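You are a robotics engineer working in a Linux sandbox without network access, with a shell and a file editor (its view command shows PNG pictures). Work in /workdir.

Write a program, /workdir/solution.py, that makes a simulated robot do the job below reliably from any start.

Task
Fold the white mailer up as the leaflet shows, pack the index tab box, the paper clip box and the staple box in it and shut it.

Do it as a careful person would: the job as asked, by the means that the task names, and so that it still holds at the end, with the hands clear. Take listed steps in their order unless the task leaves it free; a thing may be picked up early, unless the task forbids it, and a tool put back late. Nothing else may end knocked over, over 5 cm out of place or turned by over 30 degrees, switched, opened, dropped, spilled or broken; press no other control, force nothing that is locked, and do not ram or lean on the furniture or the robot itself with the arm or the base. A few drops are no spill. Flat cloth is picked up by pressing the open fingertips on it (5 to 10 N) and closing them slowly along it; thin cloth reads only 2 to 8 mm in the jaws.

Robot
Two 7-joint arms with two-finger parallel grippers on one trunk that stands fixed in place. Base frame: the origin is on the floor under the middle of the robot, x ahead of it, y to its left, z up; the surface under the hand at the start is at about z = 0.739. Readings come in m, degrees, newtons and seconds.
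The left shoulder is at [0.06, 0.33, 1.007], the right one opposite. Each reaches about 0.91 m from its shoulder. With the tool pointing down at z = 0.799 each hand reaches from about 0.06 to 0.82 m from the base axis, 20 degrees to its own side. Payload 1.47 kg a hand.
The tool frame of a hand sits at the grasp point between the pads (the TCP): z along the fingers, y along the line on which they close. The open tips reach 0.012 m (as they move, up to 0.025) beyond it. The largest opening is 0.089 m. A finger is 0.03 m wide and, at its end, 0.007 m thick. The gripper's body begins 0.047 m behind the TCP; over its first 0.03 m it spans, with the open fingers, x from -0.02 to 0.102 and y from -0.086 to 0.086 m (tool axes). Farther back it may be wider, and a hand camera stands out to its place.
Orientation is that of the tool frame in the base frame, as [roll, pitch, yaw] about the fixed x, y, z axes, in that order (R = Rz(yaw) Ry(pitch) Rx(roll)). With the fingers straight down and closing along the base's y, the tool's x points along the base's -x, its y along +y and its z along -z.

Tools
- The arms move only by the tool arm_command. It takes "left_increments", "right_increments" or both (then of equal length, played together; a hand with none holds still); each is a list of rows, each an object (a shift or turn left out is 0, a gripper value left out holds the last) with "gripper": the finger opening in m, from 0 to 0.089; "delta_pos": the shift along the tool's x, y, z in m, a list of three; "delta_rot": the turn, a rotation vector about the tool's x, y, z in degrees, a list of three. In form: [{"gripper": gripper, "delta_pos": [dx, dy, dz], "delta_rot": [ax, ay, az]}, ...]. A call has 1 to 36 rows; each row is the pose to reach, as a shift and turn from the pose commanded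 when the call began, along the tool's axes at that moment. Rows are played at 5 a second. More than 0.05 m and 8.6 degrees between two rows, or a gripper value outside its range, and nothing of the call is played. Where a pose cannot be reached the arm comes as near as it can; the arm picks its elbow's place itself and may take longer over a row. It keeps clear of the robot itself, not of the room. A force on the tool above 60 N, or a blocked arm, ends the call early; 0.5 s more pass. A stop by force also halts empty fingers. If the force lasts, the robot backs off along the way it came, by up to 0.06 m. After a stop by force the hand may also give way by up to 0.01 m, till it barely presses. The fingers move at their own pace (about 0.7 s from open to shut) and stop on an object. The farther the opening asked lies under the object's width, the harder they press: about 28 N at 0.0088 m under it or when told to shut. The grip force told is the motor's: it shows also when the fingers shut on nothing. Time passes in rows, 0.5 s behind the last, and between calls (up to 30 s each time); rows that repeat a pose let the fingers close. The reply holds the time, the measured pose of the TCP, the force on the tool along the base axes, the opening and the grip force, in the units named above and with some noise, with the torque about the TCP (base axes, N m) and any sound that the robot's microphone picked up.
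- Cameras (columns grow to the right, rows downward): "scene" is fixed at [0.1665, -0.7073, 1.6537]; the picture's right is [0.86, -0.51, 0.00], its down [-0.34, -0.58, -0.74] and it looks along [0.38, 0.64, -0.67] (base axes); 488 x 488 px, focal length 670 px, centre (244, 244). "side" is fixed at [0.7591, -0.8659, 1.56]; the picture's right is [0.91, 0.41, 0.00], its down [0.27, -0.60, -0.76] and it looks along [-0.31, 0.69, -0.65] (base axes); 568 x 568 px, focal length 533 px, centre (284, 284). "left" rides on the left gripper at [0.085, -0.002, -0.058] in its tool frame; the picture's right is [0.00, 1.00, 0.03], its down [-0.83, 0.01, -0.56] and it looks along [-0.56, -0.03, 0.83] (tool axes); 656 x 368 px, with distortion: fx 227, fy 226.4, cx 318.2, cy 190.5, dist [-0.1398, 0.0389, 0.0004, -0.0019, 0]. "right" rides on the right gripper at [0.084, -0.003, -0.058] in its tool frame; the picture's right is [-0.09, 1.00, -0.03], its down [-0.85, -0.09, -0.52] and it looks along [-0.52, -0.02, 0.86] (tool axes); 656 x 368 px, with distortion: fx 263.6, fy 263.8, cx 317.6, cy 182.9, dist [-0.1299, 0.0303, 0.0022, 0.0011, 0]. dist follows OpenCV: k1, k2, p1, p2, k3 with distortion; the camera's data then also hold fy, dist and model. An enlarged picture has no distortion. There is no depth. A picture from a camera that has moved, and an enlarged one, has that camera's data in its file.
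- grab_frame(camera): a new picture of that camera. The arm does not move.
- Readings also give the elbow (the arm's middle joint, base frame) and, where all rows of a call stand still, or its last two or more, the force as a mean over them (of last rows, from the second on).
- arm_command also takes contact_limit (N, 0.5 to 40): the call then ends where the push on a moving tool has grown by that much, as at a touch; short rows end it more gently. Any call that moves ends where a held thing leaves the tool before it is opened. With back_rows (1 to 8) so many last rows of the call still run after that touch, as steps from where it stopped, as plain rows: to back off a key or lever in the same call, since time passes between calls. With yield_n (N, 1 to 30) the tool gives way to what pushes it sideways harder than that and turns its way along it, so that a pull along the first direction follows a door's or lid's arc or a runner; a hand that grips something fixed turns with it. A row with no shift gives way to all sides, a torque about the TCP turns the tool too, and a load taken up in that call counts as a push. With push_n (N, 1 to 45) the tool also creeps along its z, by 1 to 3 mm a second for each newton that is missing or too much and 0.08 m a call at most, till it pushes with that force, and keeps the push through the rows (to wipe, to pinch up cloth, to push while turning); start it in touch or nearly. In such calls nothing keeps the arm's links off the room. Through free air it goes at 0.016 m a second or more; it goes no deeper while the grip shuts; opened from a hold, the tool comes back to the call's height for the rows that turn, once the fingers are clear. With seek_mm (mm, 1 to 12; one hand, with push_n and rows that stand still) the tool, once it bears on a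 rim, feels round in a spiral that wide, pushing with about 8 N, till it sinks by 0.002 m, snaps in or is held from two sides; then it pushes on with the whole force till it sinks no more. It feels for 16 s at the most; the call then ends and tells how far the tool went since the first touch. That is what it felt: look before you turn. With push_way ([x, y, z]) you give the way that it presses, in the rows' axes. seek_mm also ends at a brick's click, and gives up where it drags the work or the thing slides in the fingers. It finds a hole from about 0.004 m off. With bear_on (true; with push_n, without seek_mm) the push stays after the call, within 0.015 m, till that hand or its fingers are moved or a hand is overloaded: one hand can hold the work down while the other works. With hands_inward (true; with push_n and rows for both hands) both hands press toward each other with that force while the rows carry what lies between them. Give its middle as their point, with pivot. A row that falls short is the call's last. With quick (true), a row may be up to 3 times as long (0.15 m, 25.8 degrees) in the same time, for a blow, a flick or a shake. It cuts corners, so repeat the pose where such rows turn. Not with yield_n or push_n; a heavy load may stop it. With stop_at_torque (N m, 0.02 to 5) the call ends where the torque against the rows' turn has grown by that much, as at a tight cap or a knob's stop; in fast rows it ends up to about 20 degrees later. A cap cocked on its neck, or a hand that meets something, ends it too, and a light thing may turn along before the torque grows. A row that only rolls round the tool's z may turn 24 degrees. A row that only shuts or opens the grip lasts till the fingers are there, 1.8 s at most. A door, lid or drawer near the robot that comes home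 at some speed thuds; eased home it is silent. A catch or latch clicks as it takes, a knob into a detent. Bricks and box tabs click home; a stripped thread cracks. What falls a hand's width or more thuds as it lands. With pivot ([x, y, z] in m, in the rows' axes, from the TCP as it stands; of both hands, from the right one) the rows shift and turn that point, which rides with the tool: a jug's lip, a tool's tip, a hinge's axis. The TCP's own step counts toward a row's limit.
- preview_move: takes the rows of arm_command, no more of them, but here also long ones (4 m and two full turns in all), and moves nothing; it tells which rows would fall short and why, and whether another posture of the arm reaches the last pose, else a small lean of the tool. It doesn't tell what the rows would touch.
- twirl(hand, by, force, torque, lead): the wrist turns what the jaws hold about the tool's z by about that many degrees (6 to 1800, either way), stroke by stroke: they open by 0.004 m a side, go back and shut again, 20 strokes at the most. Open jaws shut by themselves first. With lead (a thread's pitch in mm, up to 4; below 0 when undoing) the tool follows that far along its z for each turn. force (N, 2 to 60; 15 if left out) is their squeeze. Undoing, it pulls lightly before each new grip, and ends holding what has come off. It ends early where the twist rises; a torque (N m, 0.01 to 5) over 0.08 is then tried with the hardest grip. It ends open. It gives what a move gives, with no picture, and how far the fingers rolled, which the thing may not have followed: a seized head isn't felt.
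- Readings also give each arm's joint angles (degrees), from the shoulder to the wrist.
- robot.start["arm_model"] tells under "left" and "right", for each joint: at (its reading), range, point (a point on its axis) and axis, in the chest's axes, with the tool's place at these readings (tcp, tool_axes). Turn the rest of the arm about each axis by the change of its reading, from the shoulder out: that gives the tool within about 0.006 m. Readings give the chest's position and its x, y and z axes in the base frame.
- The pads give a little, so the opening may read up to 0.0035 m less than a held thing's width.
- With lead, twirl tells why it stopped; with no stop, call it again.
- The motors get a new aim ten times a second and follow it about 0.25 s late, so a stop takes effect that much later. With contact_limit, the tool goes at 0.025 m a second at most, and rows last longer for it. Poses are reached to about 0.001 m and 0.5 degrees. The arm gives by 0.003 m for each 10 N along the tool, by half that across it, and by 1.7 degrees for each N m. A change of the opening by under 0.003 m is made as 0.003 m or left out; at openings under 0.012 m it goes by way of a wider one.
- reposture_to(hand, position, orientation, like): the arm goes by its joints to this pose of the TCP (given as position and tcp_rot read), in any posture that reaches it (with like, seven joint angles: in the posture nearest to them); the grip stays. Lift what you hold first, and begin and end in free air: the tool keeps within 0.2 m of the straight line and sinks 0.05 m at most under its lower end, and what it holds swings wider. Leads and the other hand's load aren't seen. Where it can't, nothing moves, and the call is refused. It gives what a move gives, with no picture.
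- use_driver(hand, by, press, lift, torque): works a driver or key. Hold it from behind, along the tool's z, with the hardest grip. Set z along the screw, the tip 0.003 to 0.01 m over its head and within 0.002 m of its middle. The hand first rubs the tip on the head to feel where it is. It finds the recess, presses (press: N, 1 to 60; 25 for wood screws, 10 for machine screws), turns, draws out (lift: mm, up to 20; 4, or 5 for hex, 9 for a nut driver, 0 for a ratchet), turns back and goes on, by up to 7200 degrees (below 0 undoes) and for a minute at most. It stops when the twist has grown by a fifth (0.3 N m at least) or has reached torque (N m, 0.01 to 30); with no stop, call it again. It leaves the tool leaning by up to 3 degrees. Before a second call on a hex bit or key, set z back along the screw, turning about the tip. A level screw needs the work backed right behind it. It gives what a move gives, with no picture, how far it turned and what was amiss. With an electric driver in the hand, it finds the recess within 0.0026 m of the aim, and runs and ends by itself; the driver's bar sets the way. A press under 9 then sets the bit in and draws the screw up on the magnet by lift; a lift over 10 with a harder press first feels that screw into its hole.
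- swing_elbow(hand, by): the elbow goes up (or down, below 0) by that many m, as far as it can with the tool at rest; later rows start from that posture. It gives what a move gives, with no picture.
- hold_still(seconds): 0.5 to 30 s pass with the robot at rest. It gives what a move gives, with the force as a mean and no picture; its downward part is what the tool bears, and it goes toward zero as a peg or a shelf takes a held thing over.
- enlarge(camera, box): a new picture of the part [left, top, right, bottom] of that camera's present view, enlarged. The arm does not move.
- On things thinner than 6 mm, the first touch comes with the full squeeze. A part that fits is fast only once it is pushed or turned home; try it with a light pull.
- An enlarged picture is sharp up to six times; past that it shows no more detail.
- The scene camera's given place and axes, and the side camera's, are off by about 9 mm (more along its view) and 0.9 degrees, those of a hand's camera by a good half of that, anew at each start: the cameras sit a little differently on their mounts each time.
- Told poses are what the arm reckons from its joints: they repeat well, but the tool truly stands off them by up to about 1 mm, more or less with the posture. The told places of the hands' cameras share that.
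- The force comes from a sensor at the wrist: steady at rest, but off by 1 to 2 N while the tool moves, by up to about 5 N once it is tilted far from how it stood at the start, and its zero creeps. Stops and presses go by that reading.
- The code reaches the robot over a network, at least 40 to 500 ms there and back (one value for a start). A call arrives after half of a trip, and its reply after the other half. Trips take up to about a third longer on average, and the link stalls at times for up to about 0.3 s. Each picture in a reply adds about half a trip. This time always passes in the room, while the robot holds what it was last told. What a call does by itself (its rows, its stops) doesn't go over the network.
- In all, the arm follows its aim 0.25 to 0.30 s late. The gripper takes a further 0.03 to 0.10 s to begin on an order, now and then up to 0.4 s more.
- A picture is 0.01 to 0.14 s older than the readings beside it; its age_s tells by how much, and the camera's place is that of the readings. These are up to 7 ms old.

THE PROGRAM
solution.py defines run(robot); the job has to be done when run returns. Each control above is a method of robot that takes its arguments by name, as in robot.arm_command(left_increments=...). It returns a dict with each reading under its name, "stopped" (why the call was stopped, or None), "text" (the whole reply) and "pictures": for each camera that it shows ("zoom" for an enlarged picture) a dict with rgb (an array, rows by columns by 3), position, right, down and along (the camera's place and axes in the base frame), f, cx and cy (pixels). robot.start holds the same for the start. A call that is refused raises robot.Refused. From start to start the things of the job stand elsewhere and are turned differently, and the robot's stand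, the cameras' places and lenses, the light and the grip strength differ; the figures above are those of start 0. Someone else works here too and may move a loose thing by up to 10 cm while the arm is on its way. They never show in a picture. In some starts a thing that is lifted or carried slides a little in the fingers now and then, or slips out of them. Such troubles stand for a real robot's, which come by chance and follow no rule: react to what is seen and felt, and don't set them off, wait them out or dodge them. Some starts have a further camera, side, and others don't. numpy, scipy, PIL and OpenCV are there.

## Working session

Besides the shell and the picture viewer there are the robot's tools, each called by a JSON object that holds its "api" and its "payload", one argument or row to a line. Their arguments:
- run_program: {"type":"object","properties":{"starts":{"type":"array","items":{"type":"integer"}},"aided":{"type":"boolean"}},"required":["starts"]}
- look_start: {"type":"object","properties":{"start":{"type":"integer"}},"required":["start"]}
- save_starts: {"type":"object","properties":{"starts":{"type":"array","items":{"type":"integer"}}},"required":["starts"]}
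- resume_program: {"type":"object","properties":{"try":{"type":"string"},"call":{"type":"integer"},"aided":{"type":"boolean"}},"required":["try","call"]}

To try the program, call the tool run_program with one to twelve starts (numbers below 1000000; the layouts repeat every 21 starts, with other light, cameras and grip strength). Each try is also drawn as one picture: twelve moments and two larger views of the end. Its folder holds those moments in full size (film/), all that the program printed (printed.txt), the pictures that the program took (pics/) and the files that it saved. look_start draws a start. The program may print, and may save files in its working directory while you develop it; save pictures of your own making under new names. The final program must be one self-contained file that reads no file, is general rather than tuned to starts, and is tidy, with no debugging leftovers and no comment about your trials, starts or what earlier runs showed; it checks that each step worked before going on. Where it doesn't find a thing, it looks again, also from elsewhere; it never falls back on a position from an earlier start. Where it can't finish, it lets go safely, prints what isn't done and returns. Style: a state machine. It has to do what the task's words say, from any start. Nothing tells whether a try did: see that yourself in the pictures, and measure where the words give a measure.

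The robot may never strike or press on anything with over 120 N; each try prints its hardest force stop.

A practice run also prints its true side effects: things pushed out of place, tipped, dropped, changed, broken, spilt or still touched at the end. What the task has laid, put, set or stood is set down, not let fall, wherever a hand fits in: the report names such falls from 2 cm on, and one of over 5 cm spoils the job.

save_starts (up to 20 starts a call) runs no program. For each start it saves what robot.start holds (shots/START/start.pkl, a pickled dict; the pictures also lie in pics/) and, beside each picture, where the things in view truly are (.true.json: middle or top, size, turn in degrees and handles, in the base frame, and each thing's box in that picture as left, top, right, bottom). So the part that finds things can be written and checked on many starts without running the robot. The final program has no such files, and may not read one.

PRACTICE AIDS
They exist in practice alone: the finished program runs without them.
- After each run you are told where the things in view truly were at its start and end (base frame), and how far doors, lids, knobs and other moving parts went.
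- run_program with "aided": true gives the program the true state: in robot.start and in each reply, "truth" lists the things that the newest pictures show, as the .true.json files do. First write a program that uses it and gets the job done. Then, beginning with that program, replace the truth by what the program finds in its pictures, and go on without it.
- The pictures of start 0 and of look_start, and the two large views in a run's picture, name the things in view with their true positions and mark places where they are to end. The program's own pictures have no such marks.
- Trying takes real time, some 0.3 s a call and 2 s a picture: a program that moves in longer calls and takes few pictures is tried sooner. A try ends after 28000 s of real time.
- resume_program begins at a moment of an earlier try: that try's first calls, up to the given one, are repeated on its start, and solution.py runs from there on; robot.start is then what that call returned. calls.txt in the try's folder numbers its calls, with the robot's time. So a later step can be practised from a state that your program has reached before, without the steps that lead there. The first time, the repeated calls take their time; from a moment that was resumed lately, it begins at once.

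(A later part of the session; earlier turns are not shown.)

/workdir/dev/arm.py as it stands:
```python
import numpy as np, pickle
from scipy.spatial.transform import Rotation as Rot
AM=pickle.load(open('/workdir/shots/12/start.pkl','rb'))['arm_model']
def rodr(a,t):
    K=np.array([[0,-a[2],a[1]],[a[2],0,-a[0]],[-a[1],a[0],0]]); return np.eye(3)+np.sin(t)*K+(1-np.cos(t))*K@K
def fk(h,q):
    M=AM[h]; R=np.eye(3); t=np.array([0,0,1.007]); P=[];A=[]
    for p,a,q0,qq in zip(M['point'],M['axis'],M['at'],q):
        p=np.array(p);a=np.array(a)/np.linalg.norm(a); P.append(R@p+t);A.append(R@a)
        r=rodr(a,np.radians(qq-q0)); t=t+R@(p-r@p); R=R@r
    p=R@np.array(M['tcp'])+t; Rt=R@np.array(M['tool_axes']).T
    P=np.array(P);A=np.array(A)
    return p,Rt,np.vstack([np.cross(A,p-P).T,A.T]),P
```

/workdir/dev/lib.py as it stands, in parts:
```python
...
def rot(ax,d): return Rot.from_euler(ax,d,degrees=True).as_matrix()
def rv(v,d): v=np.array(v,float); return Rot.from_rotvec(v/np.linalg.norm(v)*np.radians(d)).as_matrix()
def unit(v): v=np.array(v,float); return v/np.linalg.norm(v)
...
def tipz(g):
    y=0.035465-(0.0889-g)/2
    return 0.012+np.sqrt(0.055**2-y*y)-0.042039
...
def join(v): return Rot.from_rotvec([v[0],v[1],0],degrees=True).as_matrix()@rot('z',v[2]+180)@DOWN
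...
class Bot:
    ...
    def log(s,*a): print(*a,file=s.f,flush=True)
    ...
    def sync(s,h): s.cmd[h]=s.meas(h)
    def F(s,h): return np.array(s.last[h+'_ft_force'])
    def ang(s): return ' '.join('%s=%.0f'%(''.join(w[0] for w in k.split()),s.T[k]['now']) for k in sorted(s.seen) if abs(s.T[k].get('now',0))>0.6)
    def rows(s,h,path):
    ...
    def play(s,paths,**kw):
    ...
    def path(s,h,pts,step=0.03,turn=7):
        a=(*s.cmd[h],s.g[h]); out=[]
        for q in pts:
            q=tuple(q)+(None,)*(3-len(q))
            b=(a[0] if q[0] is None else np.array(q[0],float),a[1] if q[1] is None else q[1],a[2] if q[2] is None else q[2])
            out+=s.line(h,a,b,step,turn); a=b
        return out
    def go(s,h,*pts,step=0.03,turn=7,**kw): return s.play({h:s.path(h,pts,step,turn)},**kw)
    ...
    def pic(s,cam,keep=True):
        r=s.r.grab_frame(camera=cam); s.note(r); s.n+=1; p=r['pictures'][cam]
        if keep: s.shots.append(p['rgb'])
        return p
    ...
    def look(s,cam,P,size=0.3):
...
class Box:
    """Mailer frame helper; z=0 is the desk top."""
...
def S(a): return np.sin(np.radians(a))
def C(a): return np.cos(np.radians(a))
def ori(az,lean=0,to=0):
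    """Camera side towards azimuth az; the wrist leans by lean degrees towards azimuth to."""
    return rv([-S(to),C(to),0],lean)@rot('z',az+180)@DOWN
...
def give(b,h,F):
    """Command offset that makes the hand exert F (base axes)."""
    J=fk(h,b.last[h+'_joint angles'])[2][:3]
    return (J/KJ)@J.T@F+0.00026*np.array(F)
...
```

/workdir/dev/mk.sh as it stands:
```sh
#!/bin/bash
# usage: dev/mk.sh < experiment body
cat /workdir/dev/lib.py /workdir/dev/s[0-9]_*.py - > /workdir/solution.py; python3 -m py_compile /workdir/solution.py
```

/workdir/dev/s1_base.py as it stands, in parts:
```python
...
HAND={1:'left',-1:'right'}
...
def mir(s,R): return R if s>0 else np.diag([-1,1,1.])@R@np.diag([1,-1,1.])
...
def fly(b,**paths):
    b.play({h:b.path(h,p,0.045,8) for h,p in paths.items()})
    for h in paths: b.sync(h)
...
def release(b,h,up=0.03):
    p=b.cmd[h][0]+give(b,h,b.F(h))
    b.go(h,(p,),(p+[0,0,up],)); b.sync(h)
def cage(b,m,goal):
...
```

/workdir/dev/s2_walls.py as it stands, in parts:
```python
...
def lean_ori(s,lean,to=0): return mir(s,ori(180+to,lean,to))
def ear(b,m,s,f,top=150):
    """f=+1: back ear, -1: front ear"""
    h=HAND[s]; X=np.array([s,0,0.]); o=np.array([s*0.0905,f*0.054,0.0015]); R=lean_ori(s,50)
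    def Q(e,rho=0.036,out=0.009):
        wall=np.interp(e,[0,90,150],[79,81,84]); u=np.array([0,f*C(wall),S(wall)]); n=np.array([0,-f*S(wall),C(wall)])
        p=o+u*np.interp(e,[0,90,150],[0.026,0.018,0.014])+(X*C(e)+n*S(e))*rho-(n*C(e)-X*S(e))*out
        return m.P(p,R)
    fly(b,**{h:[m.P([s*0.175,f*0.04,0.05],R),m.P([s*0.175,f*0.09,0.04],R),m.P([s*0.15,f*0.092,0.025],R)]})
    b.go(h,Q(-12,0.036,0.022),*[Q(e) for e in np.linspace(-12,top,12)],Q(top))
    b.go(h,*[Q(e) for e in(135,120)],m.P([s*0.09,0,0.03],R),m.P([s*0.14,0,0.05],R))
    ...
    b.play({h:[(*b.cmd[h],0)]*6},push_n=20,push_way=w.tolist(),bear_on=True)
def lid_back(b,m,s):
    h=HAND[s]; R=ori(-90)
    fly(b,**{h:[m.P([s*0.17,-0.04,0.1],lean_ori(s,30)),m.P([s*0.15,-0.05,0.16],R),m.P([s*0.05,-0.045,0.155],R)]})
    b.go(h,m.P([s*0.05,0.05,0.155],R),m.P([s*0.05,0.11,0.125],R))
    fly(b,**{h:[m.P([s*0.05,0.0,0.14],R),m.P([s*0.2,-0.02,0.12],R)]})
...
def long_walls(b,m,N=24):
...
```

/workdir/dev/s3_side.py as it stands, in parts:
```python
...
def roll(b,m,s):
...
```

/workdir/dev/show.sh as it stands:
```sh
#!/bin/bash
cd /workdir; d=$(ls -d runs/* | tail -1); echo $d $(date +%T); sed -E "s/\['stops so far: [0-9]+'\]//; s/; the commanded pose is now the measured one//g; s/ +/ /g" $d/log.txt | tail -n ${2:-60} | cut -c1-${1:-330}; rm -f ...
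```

```bash
cd /workdir; dev/show.sh 220 60
```

```text
runs/031_start16 17:31:34
#2 t=80.4 R(-189.3 -39.8 101.1) e(-0.2 0.7 1.1) F(-0.6 1.1 -0.3) | lfe=-10 rbe=-11 rfe=-10 rlw=2
#3 t=82.2 R(-150.7 -91.6 24.2) e(-0.5 -0.6 -0.7) F(-0.7 1.5 -0.4) | lbe=-11 lfe=-10 rbe=-11 rfe=-10 rlw=2
#4 t=85.7 R(-59.7 -34.7 18.4) e(-0.2 -0.0 0.7) F(-1.4 0.5 0.0) | bw=79 fw=69 lbe=-11 lfe=160 lwt=1 rbe=-11 rfe=-10
#5 t=87.4 R(-139.9 0.1 50.2) e(-0.2 0.1 0.1) F(-0.6 1.7 -0.1) | lbe=-11 lfe=82 liw=1 lwt=1 rbe=-11 rfe=-10
#6 t=89.3 R(-149.8 92.0 24.8) e(0.0 0.1 -0.3) F(-0.7 1.3 -0.3) | lbe=-11 liw=1 lwt=1 rbe=-11 rfe=-10 rlw=2
#7 t=92.8 R(-67.5 29.9 19.1) e(4.4 -8.1 1.3) F(1.1 -10.2 3.4) | bw=83 lbe=142 lfe=82 llw=2 lwt=1 rbe=-11 rfe=-10 row=2
#8 t=94.5 R(-139.6 -0.3 50.6) e(0.2 0.4 0.5) F(-0.6 1.5 0.0) | lbe=74 lfe=82 liw=1 llw=2 lwt=1 rbe=-11 rfe=-10
#9 t=95.5 R(-135.1 -0.1 29.7) e(0.1 -0.1 -0.4) F(-0.7 1.2 -0.2) | lbe=74 lfe=82 liw=1 llw=2 lwt=1 rbe=-11 rfe=-10
#10 t=96.8 R(-135.3 -0.9 14.7) e(0.9 -0.3 0.8) F(-0.6 1.3 0.1) | lbe=74 lfe=82 liw=1 llw=2 lwt=1 rbe=-11 rfe=-10
#11 t=98.7 R(-135.6 -0.5 13.6) e(0.4 -0.7 -0.4) F(-1.8 1.8 22.6) | lbe=74 lfe=82 liw=1 llw=2 lwt=1 rbe=-11 rfe=-10
#12 t=100.2 L(148.0 -1.3 35.3) e(-5.9 1.6 -17.6) F(0.0 0.2 0.0) | lbe=74 lfe=82 liw=1 lwt=1 rbe=-11 rfe=-10 rlw=2
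#13 t=103.4 L(189.9 -0.1 80.0) e(0.2 -0.1 0.0) F(0.2 0.5 -0.2) | lbe=74 lfe=82 liw=1 llw=2 lwt=1 rbe=-11 rlw=2
#14 t=105.1 L(151.4 -92.1 25.0) e(0.1 1.5 -0.1) F(0.4 0.5 0.0) | lbe=74 lfe=82 liw=1 llw=2 lwt=1 rbe=-11 rfe=-10
#15 t=108.8 L(58.1 -34.1 17.6) e(-0.7 -1.6 -0.1) F(-0.5 0.8 0.6) | bw=79 fw=72 lbe=74 lfe=82 liw=1 lwt=1 rbe=-11 rfe=158
#16 t=111.3 L(138.4 -0.5 50.7) e(0.5 -1.6 0.6) F(0.3 0.4 -0.2) | lbe=74 lfe=82 liw=1 lwt=1 rbe=-11 rfe=81 rlw=1
#17 t=113.1 L(148.1 91.3 25.3) e(0.7 -1.9 0.2) F(-0.1 0.4 0.1) | lbe=74 lfe=82 liw=1 llw=2 lwt=1 rbe=-11 rlw=1
#18 t=116.6 L(68.1 31.1 18.7) e(3.9 8.3 0.9) F(0.9 12.5 3.4) | bw=85 lbe=74 lfe=82 liw=1 low=2 lwt=1 rbe=141 rfe=81 rlw=4
#19 t=118.3 L(139.8 0.8 49.3) e(-0.8 -0.2 -0.8) F(-0.1 0.3 0.0) | lbe=74 lfe=82 liw=1 lwt=1 rbe=74 rfe=76 rlw=2
 pic 0 lbe=74 lfe=82 liw=1 lwt=1 rbe=74 rfe=76 rlw=2
#22 t=120.1 L(200.5 -20.2 99.6) e(0.2 0.5 -0.4) F(-0.3 0.1 0.3) | lbe=74 lfe=82 liw=1 llw=2 lwt=1 rfe=76 rlw=2
#23 t=123.7 L(207.7 -24.3 22.1) e(-0.7 -1.4 -0.1) F(-0.5 0.1 -0.1) o60.0 | lbe=74 lfe=82 liw=1 llw=2 lwt=1 rbe=74 rfe=76
#24 t=125.0 L(209.8 -25.3 2.5) e(0.3 0.7 0.6) F(-0.1 0.1 0.1) o60.0 | lbe=74 lfe=82 liw=1 llw=2 lwt=1 rbe=74 rfe=76
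#25 t=126.7 L(209.8 -25.3 2.3) e(0.3 0.6 1.1) F(0.5 0.0 1.9) o60.0 | lbe=74 lfe=82 liw=1 llw=2 lwt=1 rbe=74 rfe=76
#26 t=128.0 L(200.0 -24.7 2.1) e(0.3 5.2 0.5) F(-0.1 5.4 2.9) o61.2 | lbe=74 lfe=82 liw=1 llw=2 lwt=1 rbe=74 rfe=76
#27 t=128.9 L(199.7 -24.7 2.1) e(0.3 6.7 0.3) F(-1.5 7.1 3.9) o61.5 | lbe=74 lfe=82 liw=1 llw=2 lwt=1 rbe=74 rfe=76
#28 t=131.2 L(183.8 -25.1 46.6) e(0.7 5.3 0.3) F(0.5 5.5 2.6) o61.2 | lbe=74 lfe=82 liw=1 llw=2 lwt=1 rbe=74 rfe=76 riw=22 rwt=19
#29 t=133.1 L(209.8 -25.1 53.3) e(0.1 1.4 0.2) F(-0.1 0.1 -0.1) o60.0 | lbe=74 lfe=82 liw=1 llw=2 lwt=1 rbe=74 rfe=76 riw=6 rwt=5
#30 t=136.0 L(157.8 -5.3 87.6) e(0.4 1.8 0.6) F(-0.2 0.4 -0.1) o60.0 | lbe=74 lfe=82 liw=1 lwt=1 rbe=74 rfe=76 riw=4 rlw=2 rwt=3
#31 t=137.8 L(49.8 -6.3 127.3) e(1.4 1.5 0.0) F(-0.4 0.2 -0.1) o60.0 | lbe=74 lfe=82 liw=1 llw=2 lwt=1 l=6 rbe=74 rfe=76 rlw=2
#32 t=140.2 L(189.4 -4.9 102.6) e(-0.0 1.4 0.4) F(-0.2 0.3 -0.1) o60.0 | lbe=74 lfe=82 liw=1 llw=2 lwt=1 rbe=74 rfe=76 riw=4 rlw=2 rwt=3
#33 t=141.6 L(211.5 -4.9 80.6) e(0.9 1.4 0.6) F(-0.2 0.4 0.0) | lbe=74 lfe=82 liw=1 llw=2 lwt=1 rfe=76 riw=4 rlw=2 rwt=3
#34 t=144.8 L(39.8 -3.7 87.3) e(-0.2 0.2 0.5) F(-0.3 0.3 -0.4) | bw=79 fw=67 lbe=74 lfe=82 liw=1 lwt=1 l=6 rbe=74 rfe=76 rlw=2
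#35 t=146.9 L(73.8 -4.0 60.9) e(-0.0 -0.7 0.5) F(-0.1 0.0 0.0) o80.1 | fw=67 lbe=74 lfe=82 liw=1 lwt=1 rbe=74 rfe=76 rlw=2 rwt=3
 pic 1 fw=67 lbe=74 lfe=82 liw=1 lwt=1 rbe=74 rfe=76 rlw=2 rwt=3
#38 t=149.5 L(68.7 -2.8 43.1) e(-1.2 0.1 -0.6) F(-0.3 0.7 -0.3) o51.7 | bw=79 fw=68 lbe=74 lfe=82 liw=1 lwt=1 rbe=74 rfe=86 rlw=2
 pic 2 bw=79 fw=68 lbe=74 lfe=82 liw=1 lwt=1 rbe=74 rfe=87 rlw=2
#40 t=150.8 L(79.5 -3.2 32.8) e(-0.9 0.2 -0.2) F(-0.1 0.5 -0.2) o30.4 | fw=68 lbe=74 lfe=82 liw=1 lwt=1 rbe=74 rfe=86 rlw=2 rwt=3
 pic 3 fw=68 lbe=74 lfe=82 liw=1 lwt=1 rbe=74 rfe=86 rlw=2 rwt=3
#42 t=152.5 L(84.4 -3.1 29.9) e(-1.0 -0.3 -0.1) F(0.0 0.2 -0.2) o19.6 | fw=69 lbe=74 lfe=82 liw=1 lwt=1 rbe=74 rfe=86 rlw=2 rwt=3
#44 t=153.9 L(89.7 -3.1 28.1) e(-1.0 -0.1 -0.0) F(0.3 0.1 -0.1) o9.2 | fw=69 lbe=74 lfe=82 liw=1 lwt=1 rbe=74 rfe=86 rlw=2 rwt=3
#46 t=155.3 L(89.7 -2.8 28.0) e(-1.2 -0.1 -0.4) F(-0.5 1.6 0.1) o3.2 | fw=69 lbe=74 lfe=82 liw=1 lwt=1 rbe=74 rfe=90 rlw=2 rwt=3
 pic 6 fw=69 lbe=74 lfe=82 liw=1 lwt=1 rbe=74 rfe=90 rlw=2 rwt=3
```

View /tmp/m.png

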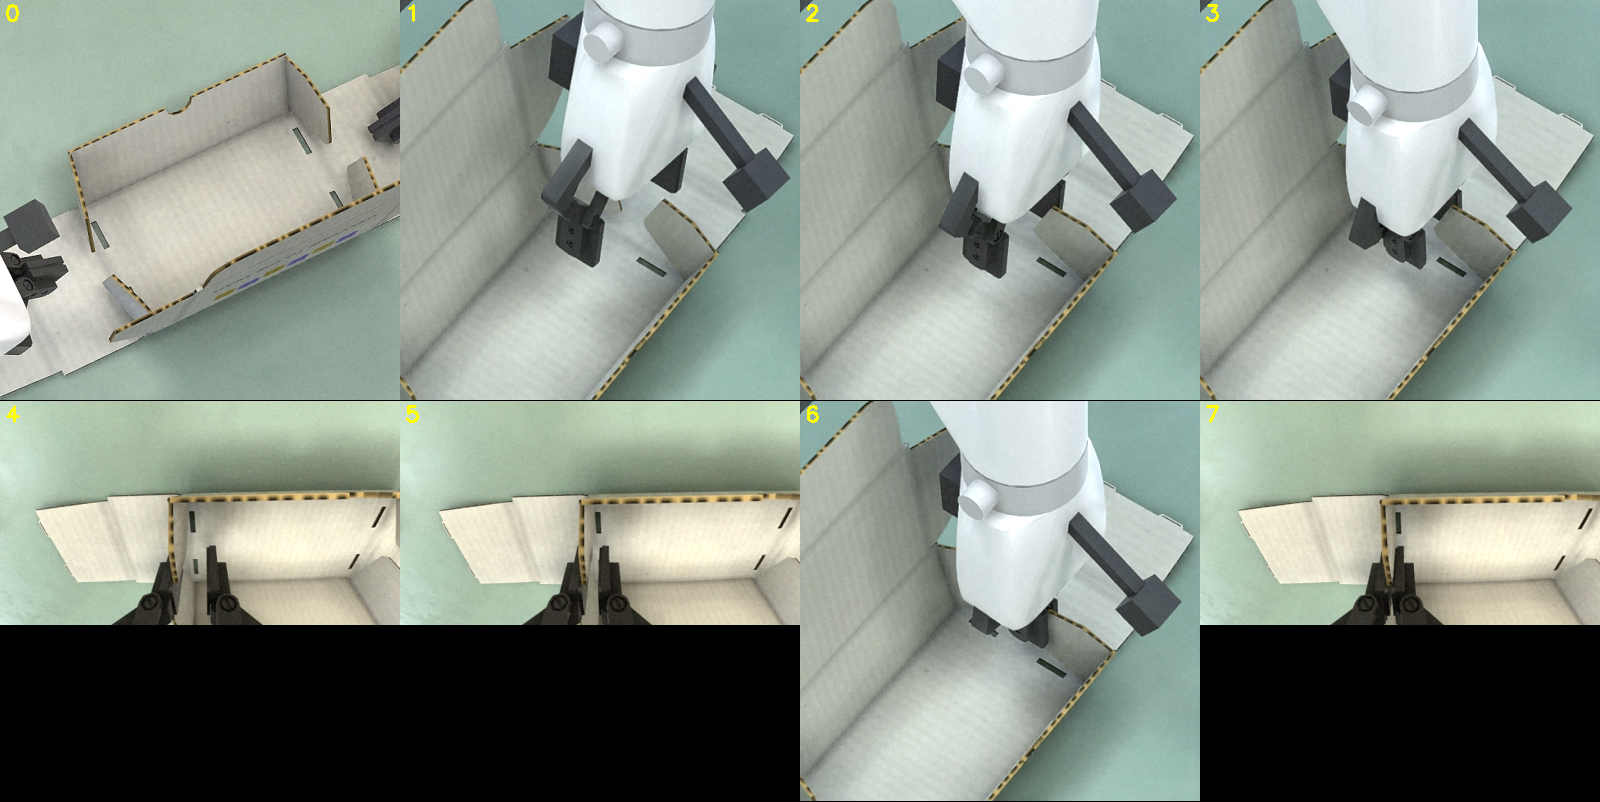

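```bash
cd /workdir
cat > dev/clr.py <<'EOF'
import numpy as np, cv2
from lib import *
def poly(pts,step=0.003):
    P=np.array(pts,float); out=[]
    for a,b in zip(P,np.roll(P,-1,0)):
        n=int(np.linalg.norm(b-a)/0.0015)+1; out+=[a+(b-a)*t for t in np.arange(n)/n]
    c=(P*1e4).astype(np.float32)
    out+=[(x,y) for x in np.arange(P[:,0].min(),P[:,0].max(),step) for y in np.arange(P[:,1].min(),P[:,1].max(),step) if cv2.pointPolygonTest(c,(x*1e4,y*1e4),False)>0]
    return np.c_[np.array(out),np.zeros(len(out))]
def rc(x0,x1,y0,y1): return poly([(x0,y0),(x1,y0),(x1,y1),(x0,y1)])
PAN={'base':(None,None,None,rc(-.093,.093,-.054,.054)),'fw':('base',(0,-.054,0),(-1,0,0),rc(-.0905,.0905,-.119,-.054)),'bw':('base',(0,.054,0),(1,0,0),rc(-.0905,.0905,.054,.1195)),
 'l':('bw',(0,.1195,0),(1,0,0),rc(-.0825,.0825,.1195,.2233)),'tf':('l',(0,.2233,0),(1,0,0),poly([(-.077,.2233),(.077,.2233),(.077,.263),(.071,.277),(.057,.283),(-.057,.283),(-.071,.277),(-.077,.263)]))}
for s,k in((1,'r'),(-1,'l')):
    M=np.array([s,1,1]); ax=(0,-s,0)
    for f,w in((-1,'f'),(1,'b')): PAN[k+w+'e']=(w+'w',(s*.0905,0,0),ax,poly([(.0905,.0565),(.141,.0565),(.141,.101),(.116,.116),(.0905,.118)])*[s,f,1])
    PAN[k+'ow']=('base',(s*.093,0,0),ax,rc(.093,.1585,-.055,.055)*M); PAN[k+'wt']=(k+'ow',(s*.1585,0,0),ax,rc(.1585,.165,-.052,.052)*M); PAN[k+'iw']=(k+'wt',(s*.165,0,0),ax,rc(.165,.231,-.051,.051)*M)
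    PAN[k+'lw']=('l',(s*.0825,0,0),ax,poly([(.0825,.121),(.103,.127),(.12,.138),(.132,.152),(.137,.165),(.137,.197),(.0825,.217)])*M)
def pose(k,A):
    par,o,ax,_=PAN[k]
    if par is None: return np.eye(3),np.array([0,0,.0015])
    R,t=pose(par,A); r=rv(ax,A.get(k,0)); o=np.array(o); return R@r,t+R@(o-r@o)
def cloud(A): return {k:PAN[k][3]@pose(k,A)[0].T+pose(k,A)[1] for k in PAN}
def boxes(g):
    t=tipz(g); B=[]
    def add(n,x0,x1,y0,y1,z0,z1,R=np.eye(3)): B.append((n,np.array([x0+x1,y0+y1,z0+z1])/2,abs(np.array([x1-x0,y1-y0,z1-z0]))/2,R))
    for s in(1,-1):
        add('plate',-.0155,.0155,s*g/2,s*(g/2+.0055),t-.04,t); add('rib',-.008,.008,s*g/2,s*(g/2+.013),t-.04,t-.012)
        add('link',-.012,.012,s*g/2,s*(g/2+.022),t-.06,t-.04); add('link',-.016,.016,s*g/4,s*(.052+g*.38),-.08,t-.058)
    add('body',-.022,.022,-.045,.045,-.077,-.047); add('body',-.037,.037,-.05,.05,-.15,-.077); add('block',-.056,0,-.02,.02,-.12,-.08); add('wrist',-.042,.042,-.042,.042,-.26,-.15)
    add('cam',.0775,.1125,-.0175,.0175,-.0905,-.0555,rot('y',-33)); add('rod',.02,.1,-.006,.006,-.111,-.099,rot('y',-42))
    return B
def clear(A,p,R,g,skip=(),n=3,C=None):
    out={}
    for k,P in (C or cloud(A)).items():
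        Q=(P-p)@R
        for nm,c,e,r in boxes(g):
            if (nm,k) in skip or (nm,'*') in skip: continue
            d=abs((Q-c)@r)-e; v=(np.linalg.norm(np.maximum(d,0),axis=1)+np.minimum(d.max(1),0)).min()-.0015
            out[nm+'/'+k]=min(v,out.get(nm+'/'+k,9))
    for nm,c,e,r in boxes(g): out[nm+'/desk']=min(out.get(nm+'/desk',9),(p+R@c)[2]-abs((R@r)[2])@e)
    return sorted((round(v*1000,1),k) for k,v in out.items())[:n]
def tcp(tip,R,g=0,off=(0,0,0)): return np.array(tip)-R@(np.array(off)+[0,0,tipz(g)])
def show(l): return ' '.join('%s:%.0f'%(k,v) for v,k in l)
EOF
cd dev; cat > /tmp/t.py <<'EOF'
import sys; sys.path.insert(0,'/workdir/dev')
from clr import *
def earpose(f,e,wall,lean,fwd,az,rho,z=0.012):
    R=rot('x',fwd)@rot('y',lean)@ori(az); X=np.array([1.,0,0]); u=np.array([0,f*C(wall),S(wall)]); n=np.array([0,-f*S(wall),C(wall)])
    r=X*C(e)+n*S(e); o=X*S(e)-n*C(e)
    reach=0.0155*abs(R[:,0]@o)+0.0055*abs(R[:,1]@o)+0.0015
    return np.array([.0905,f*.054,.0015])+u*z+r*rho+o*reach,R
for wall,lid in((79,6),(88,-20)):
  for f in(-1,1):
    print(wall,lid,f)
    for e in(-15,20,55,90,120,145,170):
        A=dict(fw=wall,bw=wall,l=lid,rfe=e if f<0 else 85,rbe=e if f>0 else -11); Cc=cloud(A); k='rfe' if f<0 else 'rbe'; res=[]
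        Cc={q:v[::2] for q,v in Cc.items() if q[0]!='l' or q=='l'}
        for lean in(0,15,30,45):
            for fwd in(-20,-10,0,10,20,30):
                p,R=earpose(f,e,wall,lean,fwd,-90,.037); c=clear(A,tcp(p,R),R,0,[('plate',k),('rib',k),('plate','base'),('plate','row'),('plate','desk'),('rib','base'),('rib','row')],2,Cc); res.append((c[0][0],lean,fwd,c[0][1]))
        print(e,[(round(a),b,c,d) for a,b,c,d in sorted(res)[::-1][:4]])
EOF
time python3 /tmp/t.py
```

```text
79 6 -1
-15 [(3, 0, 20, 'plate/desk'), (2, 15, 20, 'plate/desk'), (2, 0, 10, 'link/rfe'), (1, 45, 10, 'link/rfe')]
20 [(7, 45, 0, 'link/rfe'), (6, 30, 10, 'link/rfe'), (6, 45, 10, 'plate/desk'), (6, 15, 20, 'plate/desk')]
55 [(14, 45, 0, 'plate/desk'), (11, 45, 10, 'plate/desk'), (11, 45, -10, 'plate/desk'), (10, 30, 20, 'plate/desk')]
90 [(16, 45, 0, 'plate/desk'), (14, 45, 10, 'plate/desk'), (14, 45, -10, 'plate/desk'), (11, 45, 20, 'plate/desk')]
120 [(17, 45, 0, 'plate/desk'), (14, 45, 10, 'plate/desk'), (14, 45, -10, 'plate/desk'), (12, 30, -10, 'block/rlw')]
145 [(16, 45, 0, 'plate/desk'), (14, 15, -10, 'link/rfe'), (14, 30, -10, 'plate/desk'), (13, 45, -10, 'plate/desk')]
170 [(7, 0, 0, 'plate/fw'), (7, 0, -10, 'plate/fw'), (6, 15, 0, 'plate/fw'), (6, 45, 10, 'link/rfe')]
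79 6 1
-15 [(2, 15, -20, 'plate/desk'), (1, 45, -10, 'link/rbe'), (0, 45, 10, 'link/rbe'), (0, 45, 0, 'link/rbe')]
20 [(6, 45, 0, 'link/rlw'), (6, 45, -10, 'plate/desk'), (6, 45, 10, 'link/rbe'), (4, 45, -20, 'plate/desk')]
55 [(14, 45, 0, 'plate/desk'), (11, 45, 10, 'plate/desk'), (9, 45, 20, 'plate/desk'), (7, 30, 30, 'link/rbe')]
90 [(9, 45, 0, 'plate/rfe'), (9, 45, 10, 'plate/rfe'), (8, 45, 20, 'plate/rfe'), (8, 30, 10, 'link/rbe')]
120 [(8, 45, 10, 'plate/rfe'), (8, 30, 10, 'plate/rfe'), (8, 15, 10, 'link/rbe'), (5, 45, 20, 'link/rfe')]
145 [(10, 0, 10, 'link/rbe'), (9, 15, 10, 'block/rlw'), (9, 0, 20, 'link/rfe'), (7, 45, 20, 'link/rfe')]
170 [(5, 45, 20, 'block/rlw'), (4, 0, 20, 'cam/fw'), (4, 0, 30, 'cam/fw'), (1, 15, 30, 'cam/rfe')]
88 -20 -1
-15 [(8, 0, 10, 'link/rfe'), (7, 0, 20, 'plate/desk'), (6, 15, 10, 'link/rfe'), (6, 45, 10, 'plate/desk')]
20 [(10, 45, 0, 'plate/desk'), (8, 30, 10, 'plate/desk'), (8, 0, 20, 'link/fw'), (7, 15, 10, 'link/rfe')]
55 [(10, 45, 0, 'plate/desk'), (9, 30, 0, 'link/rfe'), (9, 30, 10, 'plate/desk'), (8, 45, 10, 'plate/desk')]
90 [(11, 45, 0, 'plate/desk'), (8, 45, 10, 'plate/desk'), (8, 45, -10, 'plate/desk'), (6, 30, -10, 'link/rfe')]
120 [(11, 45, 0, 'plate/desk'), (9, 30, -10, 'plate/desk'), (8, 45, 10, 'plate/desk'), (8, 45, -10, 'plate/desk')]
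145 [(11, 45, 0, 'plate/desk'), (9, 30, -10, 'plate/desk'), (9, 15, -10, 'link/rfe'), (8, 45, 10, 'plate/desk')]
170 [(7, 0, -10, 'plate/fw'), (7, 0, -20, 'plate/fw'), (6, 45, 0, 'plate/fw'), (6, 15, -10, 'plate/fw')]
88 -20 1
-15 [(6, 45, -10, 'plate/desk'), (4, 45, -20, 'plate/desk'), (1, 30, -20, 'body/rlw'), (0, 15, -20, 'body/rlw')]
20 [(7, 45, 10, 'link/rbe'), (5, 45, -10, 'link/rlw'), (5, 45, 0, 'link/rlw'), (4, 45, 20, 'plate/desk')]
55 [(10, 45, 0, 'plate/desk'), (8, 45, 10, 'plate/desk'), (7, 30, 10, 'link/rbe'), (7, 30, 0, 'body/rlw')]
90 [(5, 45, 0, 'plate/rfe'), (4, 45, 10, 'plate/rfe'), (4, 30, 10, 'plate/rfe'), (3, 45, 20, 'plate/rfe')]
120 [(4, 45, 0, 'plate/rfe'), (1, 45, 10, 'plate/rfe'), (0, 45, -10, 'body/rlw'), (-1, 0, 10, 'link/rbe')]
145 [(5, 0, 10, 'link/rbe'), (5, 15, 10, 'link/rfe'), (4, 45, 10, 'plate/rfe'), (3, 30, 10, 'plate/rfe')]
170 [(7, 0, 20, 'plate/bw'), (7, 0, 10, 'plate/bw'), (6, 15, 20, 'plate/bw'), (5, 45, 20, 'link/rfe')]
real	0m5.295s
user	0m5.384s
sys	0m0.036s
```

```bash
cd /workdir; python3 - <<'EOF'
s=open('dev/s2_walls.py').read()
i=s.index('def ear('); j=s.index('def lid_back')
s=s[:i]+'''def ear(b,m,s,f,wall,top,start=-14):
    """f=+1: back ear, -1: front ear"""
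    h=HAND[s]; X=np.array([1.,0,0]); M=np.array([s,1,1]); u=np.array([0,f*C(wall),S(wall)]); n=np.array([0,-f*S(wall),C(wall)])
    def Q(e,rho=0.037,gap=0):
        R=rot('x',np.interp(e,[0,50,115,170],[10,0,0,0] if f<0 else [-10,0,2,24]))@ori(-90,45,0); o=X*S(e)-n*C(e)
        p=np.array([.0905,f*.054,0])+u*0.008+(X*C(e)+n*S(e))*rho+o*(0.0155*abs(R[:,0]@o)+0.0055*abs(R[:,1]@o)+0.0015+gap); p[2]=0.011+0.05*C(wall)*max(0,S(e))
        return m.P(p*M,mir(s,R))
    R=mir(s,ori(-90,45,0))
    if start<20: fly(b,**{h:[m.P([s*0.17,f*0.02,0.03],R),m.P([s*0.17,f*0.09,0.03],R),m.P([s*0.145,f*0.095,0.02],R)]})
    else: fly(b,**{h:[m.P([s*0.15,f*0.02,0.03],R)]})
    b.go(h,Q(start,gap=0.01),*[Q(e) for e in np.linspace(start,top,int((top-start)/15)+1)],Q(top))
    b.go(h,*[Q(e) for e in np.linspace(top-15,110,3)],m.P([s*0.09,0,0.03],R),m.P([s*0.14,0,0.035],R))
def pinch_ears(b,m,s):
    h=HAND[s]; R=ori(-90,10,-90); P=lambda x,z,g: m.P([s*x,0.001,z],R,g)
    fly(b,**{h:[m.P([s*0.17,-0.01,0.08],mir(s,ori(-90,30,0))),m.P([s*0.15,-0.015,0.09],R,0.05),m.P([s*0.098,-0.01,0.085],R,0.05)]})
    b.go(h,P(0.098,0.05,0.05),P(0.098,0.02,0.05)); b.sync(h)
    b.go(h,P(0.094,0.02,0.02),P(0.0905,0.02,0),P(0.0905,0.02,0)); b.pic(h)
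    for z in(.016,.012,.008,.005): b.go(h,P(0.0905,z,0))
    b.go(h,P(0.0905,0.008,0),P(0.0905,0.008,0.03),P(0.0905,0.0125,0.03)); b.pic(h)
    b.go(h,P(0.0905,0.0125,0),P(0.0905,0.0125,0))
    b.go(h,P(0.0905,0.005,0),step=0.004)
    w=b.cmd[h][1].T@unit(give(b,h,[0,0,-1]))
    b.play({h:[(*b.cmd[h],0)]*6},push_n=25,push_way=w.tolist(),bear_on=True)
'''+s[j:]
open('dev/s2_walls.py','w').write(s)
s=open('dev/lib.py').read()
s=s.replace("abs(s.T[k].get('now',0))>0.6)","abs(s.T[k].get('now',0)-s.was.get(k,0))>1.5 and not s.was.update({k:s.T[k]['now']}))").replace("s.T={}; ","s.T={}; s.was={}; ")
open('dev/lib.py','w').write(s)
EOF
dev/mk.sh <<'EOF'
def ex(b):
    b.pic('scene',False); m=Box(b)
    fly(b,right=[m.P([-0.19,-0.08,0.13],ori(-90)),m.P([-0.19,-0.04,0.1],mir(-1,ori(-90,45,0)))])
    ear(b,m,-1,-1,77,135); ear(b,m,-1,1,77,135); b.look('side',m.o,0.3)
    pinch_ears(b,m,-1); b.look('scene',m.o,0.3)
    release(b,'left')
    ear(b,m,1,-1,87,178); ear(b,m,1,1,87,178)
    b.look('side',m.o,0.3); b.look('scene',m.o,0.3)
EOF
```

```text
(no output)
```

{"api": "resume_program", "payload": {
  "try": "030_start16",
  "call": 35,
  "aided": true
}}

```text
start 16: the program ran to its end; ended at 130 s after 34 calls; force stops 0; side effects: starter box is still touched; starter box left back ear is still touched; starter box left side is still touched; picture: runs/032_start16/film.png
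truly, at the start (base frame, m): white mailer middle [0.547, 0.064, 0.747], turned 75.0 degrees; index tab box middle [0.861, -0.062, 0.754], turned -39.0 degrees; white mailer inside top [0.543, 0.065, 0.749], turned 75.0 degrees; paper clip box middle [0.587, 0.354, 0.754], turned 56.0 degrees; staple box middle [0.793, -0.363, 0.754], turned -168.0 degrees; white mailer right outer wall middle [0.58, 0.185, 0.747], turned to -0.0 degrees (shut 90.0, open 0.0); white mailer right wall top middle [0.59, 0.22, 0.747], turned to 0.0 degrees (shut 90.0, open 0.0); white mailer right back ear middle [0.495, 0.196, 0.747], turned to 0.0 degrees (shut 90.0, open 0.0); white mailer right inner wall middle [0.599, 0.254, 0.747], turned to 0.0 degrees (shut 90.0, open 0.0); white mailer right front ear middle [0.659, 0.151, 0.747], turned to -0.0 degrees (shut 90.0, open 0.0); white mailer right lid wing middle [0.409, 0.211, 0.747], turned to 0.0 degrees (shut 90.0, open 0.0); white mailer back wall middle [0.463, 0.087, 0.747], turned to -0.0 degrees (shut 90.0, open 0.0); white mailer front wall middle [0.63, 0.041, 0.747], turned to 0.0 degrees (shut 90.0, open 0.0); white mailer left inner wall middle [0.495, -0.126, 0.747], turned to 0.0 degrees (shut 90.0, open 0.0); white mailer lid middle [0.381, 0.109, 0.747], turned to -0.0 degrees (shut 90.0, open 0.0); white mailer left wall top middle [0.504, -0.092, 0.747], turned to 0.0 degrees (shut 90.0, open 0.0)
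truly, at the end (base frame, m): white mailer middle [0.541, 0.0, 0.747], turned 90.0 degrees; index tab box middle [0.861, -0.062, 0.754], turned -39.0 degrees; white mailer inside top [0.537, 0.0, 0.749], turned 90.0 degrees; paper clip box middle [0.587, 0.354, 0.754], turned 56.0 degrees; staple box middle [0.793, -0.363, 0.754], turned -168.0 degrees; white mailer left back ear middle [0.506, -0.09, 0.781], turned to 89.0 degrees (shut 90.0, open 0.0); white mailer left outer wall middle [0.54, -0.126, 0.747], turned to 0.0 degrees (shut 90.0, open 0.0); white mailer left front ear middle [0.583, -0.099, 0.784], turned to 68.2 degrees (shut 90.0, open 0.0); white mailer right wall top middle [0.542, 0.161, 0.747], turned to -0.0 degrees (shut 90.0, open 0.0); white mailer right outer wall middle [0.542, 0.126, 0.747], turned to 0.0 degrees (shut 90.0, open 0.0); white mailer right inner wall middle [0.542, 0.197, 0.747], turned to 0.3 degrees (shut 90.0, open 0.0); white mailer left wall top middle [0.54, -0.162, 0.747], turned to 0.0 degrees (shut 90.0, open 0.0); white mailer right back ear middle [0.507, 0.09, 0.781], turned to 90.4 degrees (shut 90.0, open 0.0); white mailer right front ear middle [0.583, 0.09, 0.784], turned to 88.4 degrees (shut 90.0, open 0.0); white mailer right lid wing middle [0.48, 0.106, 0.864], turned to 1.5 degrees (shut 90.0, open 0.0); white mailer back wall middle [0.483, 0.0, 0.78], turned to 82.9 degrees (shut 90.0, open 0.0)
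truly, parts that move: white mailer right outer wall turns from 90 (shut) to 0 (open) degrees: -0 at the start, -0.1 to -0 on the way, 0 at the end; white mailer right wall top turns from 90 (shut) to 0 (open) degrees: 0 at the start, -0.1 to 0 on the way, -0 at the end; white mailer right back ear turns from 90 (shut) to 0 (open) degrees: 0 at the start, -11.1 to 172 on the way, 90.4 at the end; white mailer right inner wall turns from 90 (shut) to 0 (open) degrees: 0 at the start, 0 to 0.3 on the way, 0.3 at the end; white mailer right front ear turns from 90 (shut) to 0 (open) degrees: -0 at the start, -10.4 to 170.2 on the way, 88.4 at the end; white mailer right lid wing turns from 90 (shut) to 0 (open) degrees: 0 at the start, 0 to 1.5 on the way, 1.5 at the end; white mailer back wall turns from 90 (shut) to 0 (open) degrees: -0 at the start, -0 to 82.9 on the way, 82.9 at the end; white mailer front wall turns from 90 (shut) to 0 (open) degrees: 0 at the start, 0 to 79.9 on the way, 75 at the end
```

```bash
cd /workdir; dev/show.sh 220 60
```

```text
runs/032_start16 17:36:47
#2 t=79.8 R(-188.8 -39.1 101.1) e(-0.8 1.3 1.2) F(-0.6 1.3 -0.3) | lfe=-10 rbe=-11 rfe=-10
#3 t=82.3 R(-146.0 -95.4 19.8) e(0.3 -1.1 -0.2) F(-0.5 1.3 -0.4) | fw=79
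#4 t=85.6 R(-74.1 -20.1 19.0) e(-0.3 0.4 0.1) F(-1.3 0.5 0.6) | lbe=-11 lfe=134
#5 t=88.3 R(-139.4 0.3 35.2) e(-0.2 0.6 0.3) F(-0.6 1.3 -0.3) | lfe=68
#6 t=89.8 R(-144.5 94.7 19.5) e(0.3 0.5 -0.4) F(-0.5 1.4 -0.3) | 
#7 t=93.2 R(-73.3 21.3 19.1) e(-0.0 0.5 0.2) F(0.0 0.5 0.3) | bw=78 lbe=134
#8 t=95.1 R(-140.1 0.2 34.8) e(-0.1 -0.2 -0.2) F(-0.6 1.1 -0.4) | lbe=68 lfe=61
 pic 0 
#11 t=97.9 R(-98.5 -10.2 84.9) e(0.1 -0.5 -0.0) F(0.1 -0.1 0.2) o49.6 | fw=73
#12 t=99.4 R(-96.9 1.2 20.4) e(-0.2 1.0 0.5) F(0.0 0.0 0.0) o49.6 | 
#13 t=100.7 R(-91.6 2.8 20.2) e(-1.6 -0.9 0.3) F(-5.0 -2.5 3.4) o2.7 | bw=72 lbe=89 lfe=87
#15 t=101.9 R(-91.2 2.8 20.0) e(-1.5 -0.5 4.2) F(-7.9 -3.5 10.3) o3.2 | 
#16 t=102.8 R(-90.5 2.8 19.8) e(-1.5 0.2 7.9) F(-11.0 -4.7 18.3) o3.2 | 
#17 t=103.7 R(-90.1 2.8 19.7) e(-1.4 0.5 11.8) F(-13.5 -5.0 25.5) o3.2 | lbe=91 lfe=89
#18 t=104.6 R(-89.2 2.7 19.6) e(-1.2 1.5 14.7) F(-15.6 -5.8 31.1) o3.2 | 
#19 t=106.1 R(-91.1 1.2 12.2) e(-0.2 -0.5 -0.3) F(-0.2 -0.3 0.1) o29.9 | fw=80 lbe=74 lfe=68
#21 t=107.8 R(-91.0 0.8 11.6) e(0.3 -0.4 -0.7) F(0.0 -1.6 0.0) o3.2 | lbe=90
#22 t=108.9 R(-90.9 1.0 10.9) e(0.4 -0.3 6.0) F(-2.1 -3.1 11.2) o3.2 | 
#23 t=110.8 R(-91.7 -1.4 4.9) e(2.3 -1.3 0.1) F(4.0 -1.7 25.8) o3.2 | bw=82
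 pic 3 
#26 t=112.6 L(145.8 -1.2 34.7) e(-6.3 1.3 -18.2) F(0.1 0.4 -0.2) | 
#27 t=114.2 L(145.4 -94.8 20.1) e(-0.1 0.3 0.2) F(-0.1 0.1 -0.3) | 
#28 t=118.9 L(54.6 -37.4 11.1) e(1.2 0.5 -0.0) F(-1.0 0.0 0.2) | fw=75 rfe=170
#29 t=120.8 L(140.1 -1.2 35.4) e(1.1 0.2 0.4) F(-0.2 0.2 0.0) | rfe=91
#30 t=122.5 L(145.1 94.2 20.1) e(0.8 0.2 0.1) F(-0.1 0.6 -0.1) | 
#31 t=126.4 L(56.1 32.6 11.7) e(3.6 1.9 0.7) F(3.7 3.4 0.6) | rbe=172
#32 t=129.5 L(139.4 -0.2 35.1) e(0.2 -0.6 0.1) F(0.0 0.3 -0.1) | rbe=90 rfe=88
 pic 4 
 pic 5 
```

View /tmp/m.png

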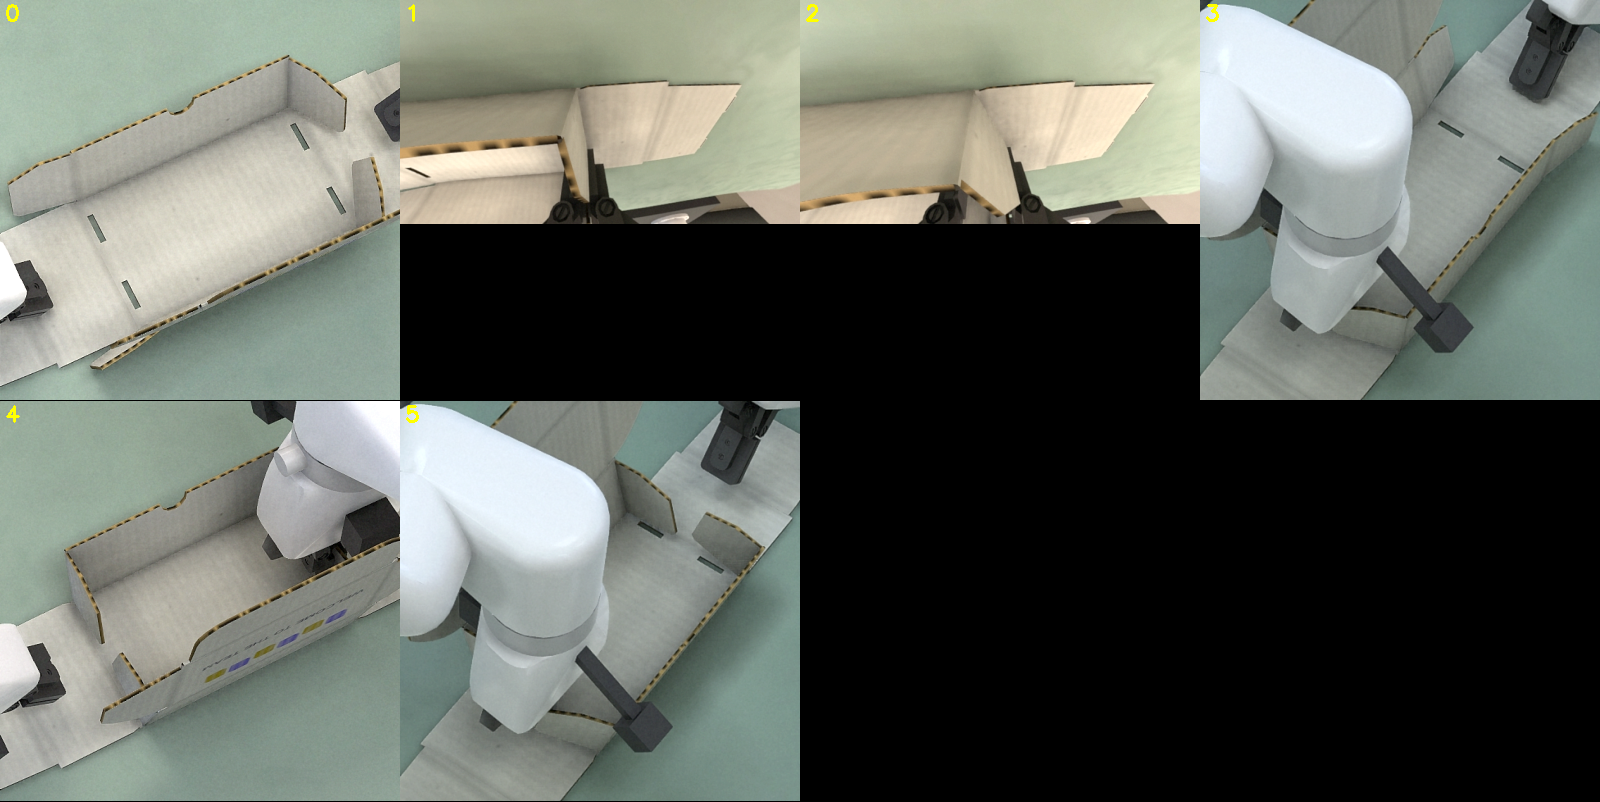

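```bash
cd /workdir
dev/mk.sh <<'EOF'
def ex(b):
    m=Box(b); cage(b,m,(0.53,0,90)); b.pic('scene',False); m=Box(b)
    long_walls(b,m,40)
EOF
cat > dev/all.sh <<'EOF'
#!/bin/bash
# usage: all.sh N pattern : grep the last N runs' logs
cd /workdir; for d in $(ls -d runs/* | tail -$1); do echo $d; grep -E "$2" $d/log.txt | sed -E "s/\['stops so far: [0-9]+'\]//; s/; the commanded pose is now the measured one//g; s/ +/ /g" | tail -n ${4:-40} | cut -c1-${3:-200}; done
EOF
chmod +x dev/all.sh
```

```text
(no output)
```

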